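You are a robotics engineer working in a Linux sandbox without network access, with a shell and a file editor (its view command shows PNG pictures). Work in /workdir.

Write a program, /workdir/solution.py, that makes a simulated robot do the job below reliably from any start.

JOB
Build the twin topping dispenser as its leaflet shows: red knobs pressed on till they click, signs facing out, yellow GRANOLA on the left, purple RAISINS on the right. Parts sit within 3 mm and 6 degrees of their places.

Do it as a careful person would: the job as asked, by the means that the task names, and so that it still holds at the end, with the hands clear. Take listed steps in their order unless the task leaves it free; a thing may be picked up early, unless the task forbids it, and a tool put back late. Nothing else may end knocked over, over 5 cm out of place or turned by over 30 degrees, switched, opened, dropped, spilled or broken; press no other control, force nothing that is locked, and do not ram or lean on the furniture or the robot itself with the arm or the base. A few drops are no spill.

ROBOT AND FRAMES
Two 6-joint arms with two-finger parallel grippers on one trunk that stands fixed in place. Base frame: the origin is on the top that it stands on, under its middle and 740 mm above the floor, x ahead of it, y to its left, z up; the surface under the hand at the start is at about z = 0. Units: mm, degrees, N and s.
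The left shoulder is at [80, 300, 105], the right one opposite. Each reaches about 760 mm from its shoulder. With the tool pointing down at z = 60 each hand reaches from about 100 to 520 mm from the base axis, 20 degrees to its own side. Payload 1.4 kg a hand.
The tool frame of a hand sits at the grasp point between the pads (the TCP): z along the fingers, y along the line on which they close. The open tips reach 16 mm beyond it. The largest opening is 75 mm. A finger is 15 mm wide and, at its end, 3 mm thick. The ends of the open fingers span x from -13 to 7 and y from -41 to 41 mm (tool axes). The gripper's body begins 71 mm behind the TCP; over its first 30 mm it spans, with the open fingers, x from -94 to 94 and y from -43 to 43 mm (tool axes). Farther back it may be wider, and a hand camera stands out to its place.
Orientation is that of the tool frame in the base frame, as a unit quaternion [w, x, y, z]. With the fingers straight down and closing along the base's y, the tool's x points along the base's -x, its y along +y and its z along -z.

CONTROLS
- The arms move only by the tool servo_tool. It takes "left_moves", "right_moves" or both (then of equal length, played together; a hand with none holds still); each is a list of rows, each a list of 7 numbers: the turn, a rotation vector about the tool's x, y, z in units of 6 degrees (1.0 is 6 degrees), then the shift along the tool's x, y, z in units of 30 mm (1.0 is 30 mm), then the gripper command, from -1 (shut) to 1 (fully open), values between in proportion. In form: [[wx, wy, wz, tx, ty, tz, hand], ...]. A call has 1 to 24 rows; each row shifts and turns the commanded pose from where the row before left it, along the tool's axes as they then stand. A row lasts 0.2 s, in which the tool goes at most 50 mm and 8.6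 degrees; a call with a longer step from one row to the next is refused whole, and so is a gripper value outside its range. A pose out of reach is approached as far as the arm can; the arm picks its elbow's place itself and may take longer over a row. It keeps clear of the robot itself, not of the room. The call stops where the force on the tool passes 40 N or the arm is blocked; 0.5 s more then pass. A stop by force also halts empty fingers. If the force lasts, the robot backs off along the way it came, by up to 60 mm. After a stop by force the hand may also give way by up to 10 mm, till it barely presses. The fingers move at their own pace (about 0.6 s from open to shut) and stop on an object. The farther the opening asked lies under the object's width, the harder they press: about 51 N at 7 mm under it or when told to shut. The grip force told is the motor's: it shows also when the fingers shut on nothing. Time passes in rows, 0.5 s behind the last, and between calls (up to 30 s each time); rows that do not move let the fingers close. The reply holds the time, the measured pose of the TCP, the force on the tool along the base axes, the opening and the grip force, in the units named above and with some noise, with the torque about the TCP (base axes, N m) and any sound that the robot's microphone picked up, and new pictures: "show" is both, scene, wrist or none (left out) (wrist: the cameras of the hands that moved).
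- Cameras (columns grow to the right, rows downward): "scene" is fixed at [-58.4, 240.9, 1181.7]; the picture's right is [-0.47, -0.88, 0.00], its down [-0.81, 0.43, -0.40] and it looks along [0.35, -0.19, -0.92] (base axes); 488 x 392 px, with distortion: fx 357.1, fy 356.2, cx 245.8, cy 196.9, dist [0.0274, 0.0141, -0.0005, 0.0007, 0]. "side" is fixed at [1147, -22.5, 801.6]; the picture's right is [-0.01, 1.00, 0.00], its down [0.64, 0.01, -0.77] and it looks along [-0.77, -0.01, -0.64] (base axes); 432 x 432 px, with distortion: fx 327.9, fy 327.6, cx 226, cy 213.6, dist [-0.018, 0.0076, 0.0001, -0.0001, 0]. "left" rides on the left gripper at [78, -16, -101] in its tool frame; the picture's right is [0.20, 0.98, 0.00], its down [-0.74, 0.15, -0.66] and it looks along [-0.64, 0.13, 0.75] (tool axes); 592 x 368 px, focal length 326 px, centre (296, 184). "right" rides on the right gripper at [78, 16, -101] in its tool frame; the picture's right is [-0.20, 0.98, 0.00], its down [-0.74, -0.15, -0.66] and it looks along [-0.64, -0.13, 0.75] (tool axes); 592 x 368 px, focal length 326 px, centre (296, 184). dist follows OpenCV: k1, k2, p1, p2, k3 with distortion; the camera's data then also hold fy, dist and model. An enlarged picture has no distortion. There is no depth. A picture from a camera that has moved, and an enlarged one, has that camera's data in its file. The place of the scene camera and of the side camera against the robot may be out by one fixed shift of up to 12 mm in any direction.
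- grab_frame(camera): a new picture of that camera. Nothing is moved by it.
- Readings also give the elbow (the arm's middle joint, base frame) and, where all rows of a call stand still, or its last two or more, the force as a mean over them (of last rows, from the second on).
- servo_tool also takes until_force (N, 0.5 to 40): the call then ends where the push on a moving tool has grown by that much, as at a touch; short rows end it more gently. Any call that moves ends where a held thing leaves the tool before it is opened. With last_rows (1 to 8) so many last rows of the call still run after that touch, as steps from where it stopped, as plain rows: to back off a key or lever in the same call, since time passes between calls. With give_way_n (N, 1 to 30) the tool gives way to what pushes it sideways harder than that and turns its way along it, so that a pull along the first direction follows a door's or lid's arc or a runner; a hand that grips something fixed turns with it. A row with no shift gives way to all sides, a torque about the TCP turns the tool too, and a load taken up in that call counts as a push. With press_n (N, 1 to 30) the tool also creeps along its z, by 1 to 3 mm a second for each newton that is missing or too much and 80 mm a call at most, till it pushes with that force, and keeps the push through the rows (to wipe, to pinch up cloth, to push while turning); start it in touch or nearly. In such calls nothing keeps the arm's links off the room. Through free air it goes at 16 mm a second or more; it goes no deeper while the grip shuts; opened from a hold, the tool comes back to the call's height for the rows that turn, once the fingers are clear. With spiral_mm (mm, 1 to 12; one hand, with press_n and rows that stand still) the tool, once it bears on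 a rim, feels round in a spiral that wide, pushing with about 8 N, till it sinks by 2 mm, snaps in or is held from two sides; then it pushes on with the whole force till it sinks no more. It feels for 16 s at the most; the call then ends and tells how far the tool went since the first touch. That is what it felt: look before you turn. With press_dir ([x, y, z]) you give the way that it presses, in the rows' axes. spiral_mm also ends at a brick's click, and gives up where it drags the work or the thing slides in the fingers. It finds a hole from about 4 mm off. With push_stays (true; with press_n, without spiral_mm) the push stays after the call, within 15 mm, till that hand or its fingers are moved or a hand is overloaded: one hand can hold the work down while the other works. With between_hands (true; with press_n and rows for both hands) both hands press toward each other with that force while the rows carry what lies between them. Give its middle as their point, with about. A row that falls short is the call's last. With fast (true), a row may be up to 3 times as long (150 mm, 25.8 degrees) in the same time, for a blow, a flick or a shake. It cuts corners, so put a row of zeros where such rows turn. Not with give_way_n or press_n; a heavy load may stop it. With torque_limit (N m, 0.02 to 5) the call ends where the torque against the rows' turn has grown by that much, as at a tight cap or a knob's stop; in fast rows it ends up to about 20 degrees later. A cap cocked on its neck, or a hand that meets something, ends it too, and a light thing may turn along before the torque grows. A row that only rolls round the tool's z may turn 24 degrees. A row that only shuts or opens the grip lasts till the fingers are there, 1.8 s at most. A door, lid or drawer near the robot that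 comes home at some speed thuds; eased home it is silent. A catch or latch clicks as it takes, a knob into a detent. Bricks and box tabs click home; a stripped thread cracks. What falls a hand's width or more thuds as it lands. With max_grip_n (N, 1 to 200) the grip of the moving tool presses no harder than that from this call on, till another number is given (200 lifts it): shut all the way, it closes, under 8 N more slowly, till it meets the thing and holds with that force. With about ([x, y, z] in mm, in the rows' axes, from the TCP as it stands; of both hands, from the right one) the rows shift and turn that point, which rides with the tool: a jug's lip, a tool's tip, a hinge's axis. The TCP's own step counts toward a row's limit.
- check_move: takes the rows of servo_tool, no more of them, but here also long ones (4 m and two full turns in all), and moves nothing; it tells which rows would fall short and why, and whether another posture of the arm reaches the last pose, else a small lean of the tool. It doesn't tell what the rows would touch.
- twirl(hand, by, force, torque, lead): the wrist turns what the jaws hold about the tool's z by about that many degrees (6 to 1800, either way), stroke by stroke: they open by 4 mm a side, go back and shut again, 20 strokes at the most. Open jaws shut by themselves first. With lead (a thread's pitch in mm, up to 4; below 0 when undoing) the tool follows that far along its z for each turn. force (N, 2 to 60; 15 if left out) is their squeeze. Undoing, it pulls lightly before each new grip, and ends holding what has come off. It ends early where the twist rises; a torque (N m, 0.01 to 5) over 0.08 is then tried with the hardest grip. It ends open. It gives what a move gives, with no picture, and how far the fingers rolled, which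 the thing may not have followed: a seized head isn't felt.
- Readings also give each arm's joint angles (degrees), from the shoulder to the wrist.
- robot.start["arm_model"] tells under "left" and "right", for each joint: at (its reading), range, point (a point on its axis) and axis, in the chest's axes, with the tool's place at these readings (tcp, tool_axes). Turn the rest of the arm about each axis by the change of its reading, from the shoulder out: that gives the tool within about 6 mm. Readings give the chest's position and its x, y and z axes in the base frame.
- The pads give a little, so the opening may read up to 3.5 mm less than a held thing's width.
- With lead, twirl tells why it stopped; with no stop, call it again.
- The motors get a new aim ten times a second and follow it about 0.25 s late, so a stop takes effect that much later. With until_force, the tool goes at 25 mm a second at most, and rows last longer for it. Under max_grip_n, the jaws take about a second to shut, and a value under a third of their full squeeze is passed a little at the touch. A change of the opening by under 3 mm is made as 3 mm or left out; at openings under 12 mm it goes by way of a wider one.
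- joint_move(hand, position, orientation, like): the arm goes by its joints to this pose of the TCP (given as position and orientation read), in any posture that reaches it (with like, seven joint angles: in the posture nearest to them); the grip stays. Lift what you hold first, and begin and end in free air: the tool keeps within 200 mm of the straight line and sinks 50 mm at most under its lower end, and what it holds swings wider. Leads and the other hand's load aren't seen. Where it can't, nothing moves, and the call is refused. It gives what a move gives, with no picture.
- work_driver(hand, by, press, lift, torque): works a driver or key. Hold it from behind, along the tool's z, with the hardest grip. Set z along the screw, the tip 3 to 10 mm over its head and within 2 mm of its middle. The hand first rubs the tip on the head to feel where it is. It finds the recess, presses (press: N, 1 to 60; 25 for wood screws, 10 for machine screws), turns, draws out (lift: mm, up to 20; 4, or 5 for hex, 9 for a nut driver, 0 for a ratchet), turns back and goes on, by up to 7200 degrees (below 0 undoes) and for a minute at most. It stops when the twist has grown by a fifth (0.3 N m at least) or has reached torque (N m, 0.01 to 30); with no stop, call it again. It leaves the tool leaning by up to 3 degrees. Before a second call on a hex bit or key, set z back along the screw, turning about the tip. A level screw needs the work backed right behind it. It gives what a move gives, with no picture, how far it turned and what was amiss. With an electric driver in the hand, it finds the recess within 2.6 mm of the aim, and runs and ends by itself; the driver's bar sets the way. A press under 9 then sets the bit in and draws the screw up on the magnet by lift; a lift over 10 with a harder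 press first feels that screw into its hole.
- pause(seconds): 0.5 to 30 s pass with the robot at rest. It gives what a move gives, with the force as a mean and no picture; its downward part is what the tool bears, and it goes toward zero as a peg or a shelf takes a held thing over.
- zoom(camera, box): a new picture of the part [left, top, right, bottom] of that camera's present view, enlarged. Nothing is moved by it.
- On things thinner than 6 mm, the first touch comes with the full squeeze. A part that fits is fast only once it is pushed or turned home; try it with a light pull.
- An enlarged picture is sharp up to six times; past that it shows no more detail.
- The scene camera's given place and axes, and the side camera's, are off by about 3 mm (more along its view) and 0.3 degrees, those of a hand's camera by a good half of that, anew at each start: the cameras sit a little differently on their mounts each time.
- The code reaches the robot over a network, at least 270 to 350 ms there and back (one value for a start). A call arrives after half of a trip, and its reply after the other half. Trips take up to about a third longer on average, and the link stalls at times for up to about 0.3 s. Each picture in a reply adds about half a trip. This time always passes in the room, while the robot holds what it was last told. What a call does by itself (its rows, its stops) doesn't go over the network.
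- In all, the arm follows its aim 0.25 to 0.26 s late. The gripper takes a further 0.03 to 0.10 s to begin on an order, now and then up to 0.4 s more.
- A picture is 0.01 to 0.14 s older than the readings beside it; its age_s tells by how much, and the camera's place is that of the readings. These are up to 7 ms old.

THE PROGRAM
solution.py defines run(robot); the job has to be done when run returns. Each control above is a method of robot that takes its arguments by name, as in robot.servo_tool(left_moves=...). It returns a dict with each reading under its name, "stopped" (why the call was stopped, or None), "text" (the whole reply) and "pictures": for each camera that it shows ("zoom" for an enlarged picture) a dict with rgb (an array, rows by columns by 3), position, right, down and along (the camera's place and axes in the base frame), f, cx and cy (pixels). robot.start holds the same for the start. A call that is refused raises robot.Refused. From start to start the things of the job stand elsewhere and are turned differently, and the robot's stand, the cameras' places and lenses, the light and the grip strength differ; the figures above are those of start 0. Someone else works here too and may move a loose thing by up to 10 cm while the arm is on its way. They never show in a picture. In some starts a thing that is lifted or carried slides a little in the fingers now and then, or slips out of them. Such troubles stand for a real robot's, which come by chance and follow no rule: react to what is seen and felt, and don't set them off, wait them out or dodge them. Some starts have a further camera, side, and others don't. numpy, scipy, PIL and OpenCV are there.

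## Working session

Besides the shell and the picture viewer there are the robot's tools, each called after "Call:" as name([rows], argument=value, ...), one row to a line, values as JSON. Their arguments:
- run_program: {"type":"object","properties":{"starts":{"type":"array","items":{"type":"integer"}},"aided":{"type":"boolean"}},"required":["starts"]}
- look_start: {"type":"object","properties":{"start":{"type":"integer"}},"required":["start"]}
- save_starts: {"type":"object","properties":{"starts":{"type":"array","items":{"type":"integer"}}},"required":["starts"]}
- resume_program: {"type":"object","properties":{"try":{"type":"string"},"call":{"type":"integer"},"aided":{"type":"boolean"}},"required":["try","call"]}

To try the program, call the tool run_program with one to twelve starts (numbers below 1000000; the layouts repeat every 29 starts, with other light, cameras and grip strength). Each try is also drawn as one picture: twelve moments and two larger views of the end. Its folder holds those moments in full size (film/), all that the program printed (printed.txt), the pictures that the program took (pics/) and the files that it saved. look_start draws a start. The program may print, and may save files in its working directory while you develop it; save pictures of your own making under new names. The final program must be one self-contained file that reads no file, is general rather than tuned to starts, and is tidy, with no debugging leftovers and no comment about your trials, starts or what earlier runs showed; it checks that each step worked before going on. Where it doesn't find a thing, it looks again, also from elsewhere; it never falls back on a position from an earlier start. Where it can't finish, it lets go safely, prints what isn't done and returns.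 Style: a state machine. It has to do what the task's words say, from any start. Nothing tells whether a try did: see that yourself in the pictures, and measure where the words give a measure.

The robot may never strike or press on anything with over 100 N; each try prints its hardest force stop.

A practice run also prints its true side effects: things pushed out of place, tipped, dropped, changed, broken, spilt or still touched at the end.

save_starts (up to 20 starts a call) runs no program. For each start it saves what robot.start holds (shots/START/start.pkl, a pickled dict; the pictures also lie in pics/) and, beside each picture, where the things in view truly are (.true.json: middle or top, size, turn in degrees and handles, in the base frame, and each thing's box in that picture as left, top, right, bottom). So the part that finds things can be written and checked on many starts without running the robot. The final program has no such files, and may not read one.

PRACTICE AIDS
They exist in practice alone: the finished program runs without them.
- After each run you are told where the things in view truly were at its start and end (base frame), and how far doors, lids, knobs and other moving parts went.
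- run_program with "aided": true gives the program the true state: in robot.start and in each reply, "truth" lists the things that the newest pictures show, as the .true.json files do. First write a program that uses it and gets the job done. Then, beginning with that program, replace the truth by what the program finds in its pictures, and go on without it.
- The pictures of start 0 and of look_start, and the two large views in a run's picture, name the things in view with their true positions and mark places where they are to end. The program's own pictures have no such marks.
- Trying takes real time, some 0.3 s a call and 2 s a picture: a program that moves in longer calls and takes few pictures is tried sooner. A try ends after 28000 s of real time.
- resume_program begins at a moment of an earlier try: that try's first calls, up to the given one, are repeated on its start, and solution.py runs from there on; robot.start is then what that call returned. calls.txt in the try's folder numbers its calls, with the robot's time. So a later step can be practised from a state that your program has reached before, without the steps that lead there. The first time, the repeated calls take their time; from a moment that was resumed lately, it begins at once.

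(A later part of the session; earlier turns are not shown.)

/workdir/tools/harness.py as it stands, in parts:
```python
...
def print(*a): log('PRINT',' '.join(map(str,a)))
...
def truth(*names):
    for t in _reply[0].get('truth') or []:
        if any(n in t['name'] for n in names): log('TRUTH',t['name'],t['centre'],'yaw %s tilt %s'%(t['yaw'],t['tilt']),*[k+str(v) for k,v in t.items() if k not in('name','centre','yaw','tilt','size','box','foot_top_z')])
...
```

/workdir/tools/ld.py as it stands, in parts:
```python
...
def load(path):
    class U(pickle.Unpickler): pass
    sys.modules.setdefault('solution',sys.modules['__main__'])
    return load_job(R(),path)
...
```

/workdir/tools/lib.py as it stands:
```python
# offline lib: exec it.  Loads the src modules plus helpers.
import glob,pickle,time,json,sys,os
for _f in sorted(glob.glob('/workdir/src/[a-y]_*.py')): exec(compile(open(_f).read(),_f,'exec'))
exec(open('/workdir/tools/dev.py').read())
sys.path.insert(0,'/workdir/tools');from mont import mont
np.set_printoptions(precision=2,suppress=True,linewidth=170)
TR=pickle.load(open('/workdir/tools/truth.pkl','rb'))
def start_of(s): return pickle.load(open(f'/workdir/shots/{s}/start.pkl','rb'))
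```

```bash
cd /workdir; for d in runs/031*; do echo $d $(grep "cpu" $d/log.txt | tail -1 | awk '{print $1,$2,$NF}') $(stat -c %y $d/log.txt | cut -c12-19) $(stat -c %y $d/pano.pkl | cut -c12-19); done; nproc; df -h /workdir | tail -1; du -sh runs; python - <<'E'
import pickle,numpy as np
T=pickle.load(open('tools/truth.pkl','rb'))
for k in sorted(T):
    ts=T[k] if isinstance(T[k],list) else list(T[k].values())
    s=[t for t in ts if 'granola' in t['name'].lower() or 'raisin' in t['name'].lower() or 'sign' in t['name'].lower()]
    print(k,[(t['name'][:7],np.round(t['centre'][:2]).tolist(),t['yaw']) for t in s][:2])
E
```

```text
runs/031_start29 1139.5 c619 154 18:17:46 17:59:23
runs/031_start33 1926.4 c1483 298 18:55:09 17:59:17
runs/031_start36 1522.7 c964 144 18:31:58 17:59:24
runs/031_start38 951.9 c736 100 18:19:33 17:59:36
runs/031_start41 378.4 c373 61 18:07:38 17:59:35
runs/031_start46 2146.8 c1548 264 18:56:14 17:59:22
runs/031_start49 1352.4 c929 101 18:25:53 17:59:36
runs/031_start54 1097.3 c684 51 18:23:51 17:59:38
2
/dev/vda        252G  8.5G   73G  11% /
7.0G	runs
0 [('granola', [458.0, -7.0], -102.0), ('raisins', [509.0, -19.0], -102.0)]
1 [('granola', [470.0, -332.0], -90.0), ('raisins', [522.0, -332.0], -90.0)]
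2 [('granola', [447.0, -224.0], -90.0), ('raisins', [499.0, -225.0], -90.0)]
3 [('granola', [437.0, 72.0], -67.0), ('raisins', [484.0, 93.0], -67.0)]
4 [('granola', [460.0, -287.0], -91.0), ('raisins', [512.0, -288.0], -91.0)]
5 [('granola', [447.0, 7.0], -105.0), ('raisins', [497.0, -7.0], -105.0)]
6 [('granola', [467.0, -124.0], -91.0), ('raisins', [519.0, -124.0], -91.0)]
7 [('granola', [403.0, -77.0], -95.0), ('raisins', [455.0, -82.0], -95.0)]
8 [('granola', [459.0, -10.0], -90.0), ('raisins', [511.0, -10.0], -90.0)]
9 [('granola', [426.0, -292.0], -93.0), ('raisins', [478.0, -295.0], -93.0)]
10 [('granola', [414.0, -119.0], -72.0), ('raisins', [463.0, -103.0], -72.0)]
11 [('granola', [379.0, -37.0], -88.0), ('raisins', [431.0, -36.0], -88.0)]
12 [('granola', [410.0, 77.0], -85.0), ('raisins', [461.0, 82.0], -85.0)]
13 [('granola', [471.0, 111.0], -87.0), ('raisins', [523.0, 114.0], -87.0)]
14 [('granola', [458.0, 191.0], -111.0), ('raisins', [506.0, 173.0], -111.0)]
15 [('granola', [468.0, 97.0], -96.0), ('raisins', [520.0, 92.0], -96.0)]
16 [('granola', [329.0, -102.0], -110.0), ('raisins', [378.0, -120.0], -110.0)]
17 [('granola', [468.0, -1.0], -106.0), ('raisins', [518.0, -16.0], -106.0)]
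18 [('granola', [467.0, -108.0], -98.0), ('raisins', [518.0, -115.0], -98.0)]
19 [('granola', [448.0, -327.0], -86.0), ('raisins', [500.0, -324.0], -86.0)]
20 [('granola', [461.0, 92.0], -93.0), ('raisins', [513.0, 89.0], -93.0)]
21 [('granola', [457.0, 112.0], -101.0), ('raisins', [508.0, 102.0], -101.0)]
22 [('granola', [405.0, -17.0], -97.0), ('raisins', [457.0, -24.0], -97.0)]
23 [('granola', [457.0, -62.0], -94.0), ('raisins', [509.0, -65.0], -94.0)]
24 [('granola', [452.0, 71.0], -92.0), ('raisins', [504.0, 70.0], -92.0)]
25 [('granola', [459.0, 97.0], -98.0), ('raisins', [510.0, 90.0], -98.0)]
26 [('granola', [407.0, -49.0], -96.0), ('raisins', [458.0, -54.0], -96.0)]
27 [('granola', [448.0, -94.0], -95.0), ('raisins', [500.0, -98.0], -95.0)]
28 [('granola', [441.0, -46.0], -90.0), ('raisins', [493.0, -45.0], -90.0)]
```

```bash
cd /workdir; cat src/d_vision.py
```

```text
# ---------------------------------------------------------------- poses and how well they are known


class Node:
    """A frame that rides on a parent. The basis spans the ways in which its pose may be wrong."""

    def __init__(self, local, parent=None, shape=None, basis=np.eye(6)):
        self.local, self.parent, self.shape, self.basis = local.copy(), parent, shape, basis

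    @property
    def pose(self):
        return self.local if self.parent is None else self.parent.pose @ self.local

    @pose.setter
    def pose(self, T):
        self.local = T.copy() if self.parent is None else inv(self.parent.pose) @ T

    def chain(self):
        return [self] if self.parent is None else self.parent.chain() + [self]


class Belief:
    """The joint covariance of all nodes whose pose is in doubt."""

    def __init__(self):
        self.slots, self.covariance = {}, np.zeros((0, 0))

    def doubt(self, node, spread, keep=0.0, about=None):
        """Keep a share of the node's doubt and add more, given in its own frame or in the frame about."""
        added = np.diag(np.square(spread))
        if about is not None:
            T = inv(node.pose) @ about
            change = np.kron(np.eye(2), T[:3, :3])
            change[3:, :3] = cross(T[:3, 3], np.radians(T[:3, :3].T)).T
            added = change @ added @ change.T
        if node not in self.slots:
            self.slots[node] = len(self.covariance) + np.arange(len(added))
            self.covariance = np.pad(self.covariance, (0, len(added)))
        own = self.slots[node]
        self.covariance[own] *= keep
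        self.covariance[:, own] *= keep
        self.covariance[np.ix_(own, own)] += added


# ---------------------------------------------------------------- pictures

HUES = {"green": (118, 22), "yellow": (78, 12), "orange": (52, 13), "red": (27, 13), "purple": (-58, 25)}
COMPASS = turns(Z, 14)[:, :3, 0]
TABLE_CORE = np.mgrid[60:540:12, -540:540:12, 0:1].reshape(3, -1).T


def camera_pose(picture):
    return axes_pose(picture["position"], picture["right"], picture["down"], picture["along"])


def ramp(x, low, high):
    return np.clip((x - low) / (high - low), 0, 1)


class View:
    """An undistorted picture, the node of its camera, and balls (x, y, z, r) that block its sight."""

    def __init__(self, picture, camera, balls=np.zeros((0, 4))):
        self.f, self.centre = picture["f"], np.array([picture["cx"], picture["cy"]]) - 0.5
        self.rgb, self.camera, self.cache = np.ascontiguousarray(picture["rgb"]), camera, {}
        self.size = np.array(self.rgb.shape[1::-1])
        self.sight = np.full(self.rgb.shape[:2], 9999, np.uint16)
        pixels, depth = self.project(balls[:, :3])
        for k in np.argsort(-depth):
            if depth[k] > 1.5 * balls[k, 3] and np.abs(pixels[k]).max() < 1e4:
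                radius = int(1.1 * self.f * balls[k, 3] / depth[k]) + 2
                cv2.circle(self.sight, tuple(pixels[k].astype(int).tolist()), radius, int(depth[k]), -1)
        u, v = self.project(TABLE_CORE[self.shows(TABLE_CORE)])[0].astype(int).T
        self.grey = np.percentile(self.rgb[v, u] if len(u) > 50 else self.rgb[::5, ::5].reshape(-1, 3), 60, axis=0) + 1

    def project(self, points):
        c = apply(inv(self.camera.pose), points)
        return self.centre + self.f * c[..., :2] / np.maximum(c[..., 2:], 1.0), c[..., 2]

    def shows(self, points):
        """Which points lie in the picture and clear of the balls."""
        pixels, depth = self.project(points)
        inside = np.all((pixels > 3) & (pixels < self.size - 4), axis=-1) & (depth > 15)
        u, v = np.where(inside[..., None], pixels, 0).astype(int).T
        return inside & (depth < self.sight[v, u])

    def levels(self):
        """The picture in units in which equal contrasts are about equally large."""
        if "levels" not in self.cache:
            self.cache["levels"] = cv2.GaussianBlur(100 * np.log(self.rgb.astype(np.float32) + 40), (0, 0), 0.6)
        return self.cache["levels"]

    def grain(self):
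        """The slope across an edge that noise alone makes."""
        if "grain" not in self.cache:
            strips = cv2.blur(self.levels(), (1, 7))[::7]
            slope = np.sqrt(((strips[:, 2:] - strips[:, :-2]) ** 2).mean(2)) / 2
            self.cache["grain"] = max(float(np.percentile(slope, 35)), 0.1)
        return self.cache["grain"]

    def edge_maps(self, blur):
        """For eight edge directions, how clearly such an edge lies at each pixel, in hundredths."""
        if blur not in self.cache:
            a = b = 0
            for channel in cv2.split(self.levels()):
                channel = cv2.GaussianBlur(channel, (0, 0), 0.9)
                gx, gy = cv2.Sobel(channel, -1, 1, 0, scale=0.072), cv2.Sobel(channel, -1, 0, 1, scale=0.072)
                a, b = a + gx * gx - gy * gy, b + 2 * gx * gy
            strength = np.hypot(a, b) + 1e-6
            noise = max(float(np.median(strength[::4, ::4])), 0.01)
            level = 100 * strength / (strength + 14 * noise + 0.5 * cv2.blur(strength, (7, 7)))
            maps = np.zeros((8,) + level.shape, np.int8)
            for k, (c, s) in enumerate(turns(Z, 8)[:, :2, 0].tolist()):
                m = cv2.dilate(level * (np.maximum(a * c + b * s, 0) / strength) ** 2, np.ones((blur, blur), np.uint8))
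                m = cv2.GaussianBlur(m, (0, 0), 0.5 * blur)
                maps[k] = m - 0.6 * cv2.blur(m, (10 * blur + 1, 10 * blur + 1))
            self.cache[blur] = maps
        return self.cache[blur]

    def likeness(self, colours, tint):
        """How much colours look like a tint, from 0 to 1, beside the grey of the table."""
        r, g, b = np.moveaxis(colours.astype(np.float32) / self.grey.astype(np.float32), -1, 0)
        u, v = (r - g) / (r + g + b + 0.25), (0.5 * (r + g) - b) / (r + g + b + 0.25)
        chroma, bright = np.hypot(u, v), (r + g + b) / 3
        if tint in HUES:
            hue, width = HUES[tint]
            return ramp(chroma, 0.04, 0.11) * np.exp(-0.5 * (wrap(np.degrees(np.arctan2(v, u)) - hue) / width) ** 2)
        if tint == "grey":
            return ramp(chroma, 0.07, 0.035)
        if tint == "clear":
            return ramp(-u - v, 0, 0.04) * ramp(bright, 0.5, 0.75) * ramp(chroma, 0.16, 0.1)
        return ramp(chroma, 0.12, 0.06) * (ramp(bright, 0.95, 0.7) if tint == "dark" else ramp(bright, 0.9, 1.2))

    def tint_of(self, node, others):
        """How much the node's place in the picture has the node's colour."""
        return self.share(apply(node.pose, node.shape.inner), node.shape.tint, others)

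    def share(self, points, tint, hiders):
        u, v = self.project(points[unhidden(self, points, hiders)])[0].round().astype(int).T
        return float(self.likeness(self.rgb[v, u], tint).sum() / max(len(u), 4))

    def surroundings(self, node):
        """Points of the table that are seen just outside a thing's outline."""
        eye, points = self.camera.pose[:3, 3], apply(node.pose, node.shape.hull)
        shadow = eye + (points - eye) * (eye[2] / np.maximum(eye[2] - points[:, 2:], 10))
        return shadow[np.argmax(COMPASS @ shadow.T, axis=1)] + 9 * COMPASS


def unhidden(view, points, nodes):
    """Indices of the points that the view shows and that none of the nodes hides."""
    index, eye = np.flatnonzero(view.shows(points)), view.camera.pose[:3, 3]
    for node in nodes:
        if len(index):
            U = inv(node.pose)
            index = index[~node.shape.hides(apply(U, eye), apply(U, points[index]))]
    return index


def facing_edges(view, node, gap):
    """Indices of the node's edge points that face the view, about gap pixels apart."""
    shape = node.shape
    rays = shape.points - apply(inv(node.pose), view.camera.pose[:3, 3])
    distance = np.linalg.norm(rays, axis=1)
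    index = np.flatnonzero(shape.rank < EDGE_STEP * view.f / (distance * gap))
    rays = rays[index] / distance[index, None]
    face1, face2 = (rays * shape.n1[index]).sum(1), (rays * shape.n2[index]).sum(1)
    crease = (np.minimum(face1, face2) < 0) | shape.clear[index] | shape.hollow[index]
    across = np.linalg.norm(cross(rays, shape.run[index]), axis=1)
    dense = shape.rank[index] < EDGE_STEP * view.f * across / (distance[index] * gap)
    return index[np.where(shape.smooth[index], face1 * face2 < 0, crease) & dense & (across > 0.35)]


def visible_edges(view, node, others, gap):
    index = facing_edges(view, node, gap)
    points = apply(node.pose, node.shape.points[index] + 0.3 * node.shape.out[index])
    return index[unhidden(view, points, [node] + [o for o in others if o is not node])]


def edge_geometry(view, node, index):
    """World points, their pixels, the edges' normals in the picture and the pixels' rate per mm."""
    T, C = node.pose, view.camera.pose
    points = apply(T, node.shape.points[index])
    c = (points - C[:3, 3]) @ C[:3, :3]
    c[:, 2] = np.maximum(c[:, 2], 1.0)
    ray = c[:, :2] / c[:, 2:]
    run = node.shape.run[index] @ T[:3, :3].T @ C[:3, :3]
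    tangent = unit(run[:, :2] - ray * run[:, 2:])
    normal = np.c_[-tangent[:, 1], tangent[:, 0]]
    rate = np.c_[normal, -(normal * ray).sum(1)] * (view.f / c[:, 2:])
    return points, view.centre + view.f * ray, normal, rate @ C[:3, :3].T


def direction_bins(normal):
    return np.round(np.arctan2(normal[:, 1], normal[:, 0]) * 8 / np.pi).astype(int) % 8


def edge_peaks(view, pixels, normal, reach):
    """The three clearest edges across each model edge: their offsets and how sure they are."""
    steps = np.arange(-reach - 2, reach + 3, dtype=np.float32)
    taps = np.array([-3, -1.5, 0, 1.5, 3], np.float32)
    n = normal.astype(np.float32)[:, None, None, :]
    grid = pixels.astype(np.float32)[:, None, None, :] + n * steps[:, None, None] \
        + n[..., ::-1] * np.float32([1, -1]) * taps[:, None]
    image = cv2.remap(view.levels(), grid.reshape(len(pixels), -1, 2), None, cv2.INTER_LINEAR,
                      borderMode=cv2.BORDER_REPLICATE)
    profile = image.reshape(len(pixels), len(steps), len(taps), 3).mean(2)
    slope = np.sqrt(((profile[:, 2:] - profile[:, :-2]) ** 2).mean(2)) / 2
    before, here, after = slope[:, :-2], slope[:, 1:-1], slope[:, 2:]
    height = np.where((here > before) & (here >= after), here, 0)
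    best = np.argsort(-height, axis=1)[:, :3]
    before, here, after, height = (np.take_along_axis(a, best, 1) for a in (before, here, after, height))
    offset = steps[2:-2][best] + np.clip(0.5 * (after - before) / np.maximum(2 * here - before - after, 1e-6), -1, 1)
    sure = height ** 2 / (height ** 2 + (4.5 * view.grain()) ** 2 + (0.25 * height[:, :1]) ** 2)
    return offset, sure ** 2


# ---------------------------------------------------------------- fitting shapes to pictures


class Fit:
    """Moves all doubtful nodes within their doubt till the things' edges meet those in the views."""

    def __init__(self, belief, views, things, hiders):
        self.belief, self.views, self.things, self.hiders = belief, views, things, hiders
        chains = [n for end in things + [v.camera for v in views] for n in end.chain()]
        self.free = [n for n in dict.fromkeys(chains) if n in belief.slots]
        self.slots = np.concatenate([belief.slots[n] for n in self.free])
        ends = np.cumsum([n.basis.shape[1] for n in self.free])
        self.columns = {n: slice(end - n.basis.shape[1], end) for n, end in zip(self.free, ends)}
        self.origin = [n.local for n in self.free]
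        self.covariance = belief.covariance[np.ix_(self.slots, self.slots)]
        self.prior = self.hessian = np.linalg.inv(self.covariance)
        self.error, self.rough = np.zeros(len(self.slots)), self.covariance
        self.support, self.seen = {}, {}

    def move_to(self, error):
        self.error = error
        for node, origin in zip(self.free, self.origin):
            node.local = origin @ untwist(node.basis @ error[self.columns[node]])

    def jacobian(self, view, node, points, rate):
        motion = np.zeros((6, len(self.slots)))
        for sign, end in ((1, node), (-1, view.camera)):
            T = np.eye(4)
            for link in end.chain():
                T = T @ link.local
                if link in self.columns:
                    spin, slide = np.radians(T[:3, :3] @ link.basis[:3]), T[:3, :3] @ link.basis[3:]
                    motion[:, self.columns[link]] += sign * np.vstack([spin, slide + cross(T[:3, 3], spin.T).T])
        return np.hstack([cross(points, rate), rate]) @ motion

    def template(self, view, pairs):
        parts = [edge_geometry(view, node, index) for node, index in pairs]
        rows = [self.jacobian(view, node, part[0], part[3]) for (node, _), part in zip(pairs, parts)]
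        return np.concatenate([p[1] for p in parts]), np.concatenate([p[2] for p in parts]), np.concatenate(rows)

    def align(self, view, things):
        """Find the things roughly, by sliding their edges over the view in likely attitudes."""
        pairs = [(t, visible_edges(view, t, self.hiders, 8)) for t in things]
        total = sum(len(index) for _, index in pairs)
        if total < 12:
            return
        pairs = [(t, index[::1 + total // 130]) for t, index in pairs]
        pixels, normal, J = self.template(view, pairs)
        sliding = np.linalg.solve(normal.T @ normal + 0.01 * np.eye(2), normal.T @ J)
        bending = J - normal @ sliding
        slide_spread = sliding @ self.rough @ sliding.T + 4 * np.eye(2)
        gain = self.rough @ sliding.T @ np.linalg.inv(slide_spread)
        root = np.linalg.cholesky(self.rough - gain @ sliding @ self.rough + 1e-9 * np.eye(len(J.T)))
        _, sizes, modes = np.linalg.svd(bending @ root / np.sqrt(len(J)), full_matrices=False)
        reach = int(min(3 * np.sqrt(np.linalg.eigvalsh(slide_spread)[-1]), 120))
        if reach < 9 and sizes[0] < 2:
            return
        counts = np.minimum((sizes[:3] / 1.6).astype(int), (4, 2, 1))
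        steps = np.arange(-reach, reach + 1, 2)
        shifts = np.stack(np.meshgrid(steps, steps), -1)
        unlikely = 0.004 * (shifts @ np.linalg.inv(slide_spread) * shifts).sum(-1)
        maps = np.pad(view.edge_maps(3), ((0, 0), (reach, reach), (reach, reach)))
        start, best = self.error, (-np.inf, self.error)
        for amounts in itertools.product(*(np.arange(-c, c + 1) * 2.4 / (c + 0.5) for c in counts)):
            error = start + root @ modes[:3].T @ amounts
            self.move_to(error)
            pixels = np.concatenate([view.project(apply(t.pose, t.shape.points[index]))[0] for t, index in pairs])
            pixels = np.clip(pixels.round().astype(int), 0, view.size - 1)
            score = np.zeros(unlikely.shape, np.int16)
            for (u, v), k in zip(pixels.tolist(), direction_bins(normal).tolist()):
                score += maps[k, v:v + 2 * reach + 1:2, u:u + 2 * reach + 1:2]
            score = score / (100 * len(pixels)) - unlikely - 0.004 * np.square(amounts).sum()
            if score.max() > best[0]:
                best = score.max(), error + gain @ shifts.reshape(-1, 2)[score.argmax()]
        self.move_to(best[1])
        self.rough = np.linalg.inv(np.linalg.inv(self.rough) + J.T @ J / len(J))

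    def refine(self, reaches=(8, 4, 3)):
        """Sets, for each thing, how many of its edge points are seen and what share of them is met."""
        pairs, met = [], np.zeros(0)
        for stage, reach in enumerate(reaches):
            if stage == 0 or reaches[stage - 1] > 4:
                pairs = [(v, t, visible_edges(v, t, self.hiders, 7)) for v in self.views for t in self.things]
                pairs = [pair for pair in pairs if len(pair[2]) > 2]
            if not pairs:
                break
            parts = []
            for view, thing, index in pairs:
                points, pixels, normal, rate = edge_geometry(view, thing, index)
                slack = np.hypot(0.45, 0.12 * np.linalg.norm(rate, axis=1))
                crowd = np.full(len(index), 1 / (2 + len(index) / 40))
                parts.append((self.jacobian(view, thing, points, rate), *edge_peaks(view, pixels, normal, reach),
                              slack, crowd))
            J, offset, sure, slack, crowd = (np.concatenate(c) for c in zip(*parts))
            step = np.zeros(len(self.error))
            for width in np.geomspace(0.5 * reach, 0.12 * reach, 6):
                spread = np.hypot(width, slack)
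                like = sure * np.exp(-0.5 * ((offset - (J @ step)[:, None]) / spread[:, None]) ** 2)
                share = like / (0.12 + like.sum(1, keepdims=True))
                weight = share.sum(1) * crowd / spread ** 2
                aim = (share * offset).sum(1) / np.maximum(share.sum(1), 1e-9)
                self.hessian = self.prior + J.T @ (J * weight[:, None])
                step = np.linalg.solve(self.hessian, J.T @ (weight * aim) - self.prior @ self.error)
            self.move_to(self.error + step)
            met = (sure * np.exp(-0.5 * ((offset - (J @ step)[:, None]) / (slack[:, None] + 0.35)) ** 2)).max(1)
        owners = np.array([self.things.index(t) for _, t, index in pairs for _ in index], int)
        for k, thing in enumerate(self.things):
            self.seen[thing] = int((owners == k).sum())
            self.support[thing] = float(met[owners == k].sum() / max(self.seen[thing], 1)) if pairs else 0.0
        return self

    def evidence(self, thing):
        """How many more of the thing's edge points are met than would be by chance."""
        return self.seen[thing] * (self.support[thing] - 0.22)

    def undo(self):
        self.move_to(np.zeros(len(self.error)))

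    def accept(self):
        """Hand what was learnt on to all other nodes in the belief."""
        belief = self.belief
        gain = belief.covariance[:, self.slots] @ self.prior
        change = gain @ self.error
        covariance = belief.covariance - gain @ (self.covariance - np.linalg.inv(self.hessian)) @ gain.T
        belief.covariance = (covariance + covariance.T) / 2
        for node, slots in belief.slots.items():
            if node not in self.columns:
                node.local = node.local @ untwist(node.basis @ change[slots])
```

```bash
cd /workdir; grep -h RSS runs/031*/log.txt | tr '\n' ' '; echo; for d in runs/0[12][0-9]_* runs/03*; do [ -f $d/log.txt ] && awk -v d=$d '/== grasp/{n++; w=$5} /== /{s=$4} /left the tool/{print d, $1, "lift",n, w, s}' $d/log.txt; done; python - <<'E'
import json,glob
f=glob.glob('/workdir/shots/0/pics/*scene.true.json')[0]
d=json.load(open(f))
for t in (d if isinstance(d,list) else d.get('things',[]))[:30]:
    if any(k in t['name'] for k in('gran','hop')): print(t)
E
cat tools/fake.py | head -80
```

```text
1154.4 c622 RSS 297 MB 2007.2 c1485 RSS 271 MB 1541.0 c968 RSS 303 MB 1042.9 c738 RSS 271 MB  467.8 c375 RSS 277 MB 2269.4 c1549 RSS 267 MB 1369.7 c931 RSS 273 MB 1105.9 c686 RSS 265 MB 
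runs/028_start0 119.3 lift 1 pan grasp
runs/028_start0 119.3 lift 1 pan grasp
runs/031_start41 333.5 lift 3 pan carry
runs/031_start41 333.5 lift 3 pan carry
runs/031_start46 850.6 lift 11 wheel carry
runs/031_start46 850.6 lift 11 wheel carry
runs/031_start49 235.5 lift 2 pan carry
runs/031_start49 235.5 lift 2 pan carry
{'name': 'clear hopper', 'centre': [575.0, 398.0, 53.0], 'size': [96.0, 104.0, 106.0], 'yaw': -156.0, 'tilt': 0, 'foot_top_z': [0.0, 106.0], 'box': [97, 178, 134, 219]}
{'name': 'granola sign', 'centre': [458.0, -7.0, 22.0], 'size': [50.0, 4.0, 36.0], 'yaw': -102.0, 'tilt': 0, 'foot_top_z': [4.0, 40.0], 'box': [235, 178, 249, 186]}
{'name': 'hopper cover', 'centre': [485.0, 195.0, 16.0], 'size': [96.0, 96.0, 31.0], 'yaw': -90.0, 'tilt': 0, 'foot_top_z': [0.0, 31.0], 'box': [173, 186, 206, 219]}
{'name': 'clear hopper', 'centre': [620.0, -384.0, 53.0], 'size': [96.0, 104.0, 106.0], 'yaw': 120.0, 'tilt': 0, 'foot_top_z': [0.0, 106.0], 'box': [293, 87, 314, 118]}
{'name': 'hopper cover', 'centre': [485.0, -215.0, 16.0], 'size': [96.0, 96.0, 31.0], 'yaw': -90.0, 'tilt': 0, 'foot_top_z': [0.0, 31.0], 'box': [270, 141, 305, 170]}
# fake.py "layouts" [skip kinds...] : run the state machine on an ideal robot with perfect sight
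exec(open('/workdir/tools/lib.py').read())
import traceback
from scipy.spatial.transform import Rotation as Rot
_K=make_kinds();make_kinds=lambda:_K
FRICTION=FRICTION*.01
for _k in _K.values(): _k.weight=0
VERB=os.environ.get('V')
class Fake:
    class Refused(Exception): pass
    def __init__(s,n):
        s.start=start_of(n);s.t=0;s.T={h:quaternion_pose(s.start[h+'_position'],s.start[h+'_orientation']) for h in SIDE};s.gap={h:75. for h in SIDE}
    def reply(s,text=''):
        r=dict(text=text,stopped=None)
        for h in SIDE:
            x,y,z,w=Rot.from_matrix(s.T[h][:3,:3]).as_quat();r.update({h+'_position':s.T[h][:3,3].copy(),h+'_orientation':[w,x,y,z],h+'_finger_gap':s.gap[h],h+'_wrist_force':[0,0,0]})
        return r
    def check_move(s,**k):
        for rows in k.values(): assert len(rows)<=24 and np.isfinite(rows).all()
        return s.reply()
    def servo_tool(s,**k):
        for h in SIDE:
            rows=k.get(h+'_moves')
            if rows:
                assert len(rows)<=24 and np.isfinite(rows).all()
                for r in rows:
                    assert norm(r[:3])*6<=8.6 and norm(r[3:6])*30<=50 and abs(r[6])<=1
                    s.T[h]=s.T[h]@untwist(np.r_[np.multiply(r[:3],6),np.multiply(r[3:6],30)])
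                a=s.job.rig.arms[h];s.gap[h]=(rows[-1][6]+1)*37.5
                if s.gap[h]==0 and (a.load or s.job.state.__name__=='grasp'): s.gap[h]=max(s.job.move.width-1,2.)
                n=len(rows)
        s.t+=n*.2+.9
        return s.reply('heard: snap' if s.job.state.__name__=='press' else '')
class F:
    def evidence(s,t): return 99
Sight.look=lambda s,*a,**k:F()
Sight.lettering=lambda s,v,t:(-1,20)
def survey(job):
    b=job.bench
    for arm in job.arms:
        goal=outward(arm,ASIDE if arm.load is None else HOME)
        if norm(arm.goal-goal)>1: job.travel(arm,goal)
    if not b.things:
        for k,T in truth_poses(TR[job.n]): job.sight.add(b.kinds[k],T)
        y=(b.all('cover')[0].pose[1,3]+b.all('cover')[1].pose[1,3])/2;job.sight.add(b.kinds['leaflet'],flat(558,y,-90))
        ys=[t.middle[1] for t in b.things];c=b.chart;g=np.moveaxis(np.indices(c.SIZE),0,-1)*c.CELL+c.LOW
        c.cells=np.uint8(np.where((g[...,0]<760)&(g[...,0]>-60)&(g[...,1]>min(ys)-110)&(g[...,1]<max(ys)+110),1,2));c.measure()
        while 'knob' in job.sight.missing():
            t=Thing(b.kinds['knob'],np.eye(4));sp=min(b.free_spots(t),key=lambda p:norm(p-(200,min(ys)+150)));job.sight.add(t.kind,flat(*sp,0))
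        for t in b.things: t.proven=True
        for arm in job.arms: job.travel(arm,outward(arm,HOME))
    for t in b.lost[:]: job.sight.add(t.kind,flat(*t.pose[:2,3],yaw_of(t.pose))@t.kind.rests[0]);t.proven=True
    if job.carrier: return job.carry if job.fumbles<3 else job.lay_aside
    return job.choose
Job.survey=survey
_print=print;out=[]
def print(*a):
    t=' '.join(map(str,a))
    if not re.match(r'\w+ \d: \[|lettering',t): out.append('<'+t+'>')
_note=Job.note
def note(s,e):
    if not isinstance(e,Setback): _print(traceback.format_exc()[-700:]);raise SystemExit
    _note(s,e)
Job.note=note
def simulate(n):
    r=Fake(n);job=r.job=Job(r);job.n=n;job.sight.views=[None];t0=time.process_time();out.clear()
    while job.state:
        name=job.state.__name__;m=job.move
        if VERB: _print(name,m and (m.thing.kind.name,m.arm.name,job.station,round(m.cost,1)))
        if name in('release','leave_knob','set_down','shove'): out.append(dict(release='',leave_knob='' if job.hold else 'U',set_down='R',shove='P')[name]+m.thing.kind.name[:3]+m.arm.name[0].upper()+'%.0f'%m.cost)
        if name=='give_up': pickle.dump(([(t.kind.name,t.pose,t.station) for t in job.bench.things]),open('/tmp/fake%d.pkl'%n,'wb'))
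        job.step()
    _print(n,'t%d cpu%d'%(r.t,time.process_time()-t0),' '.join(k for k,_ in itertools.groupby(out))[:900],flush=True)
if __name__=='__main__':
    STEPS=tuple(s for s in STEPS if s[0] not in sys.argv[2:])
    for n in eval(sys.argv[1]): simulate(n)
```

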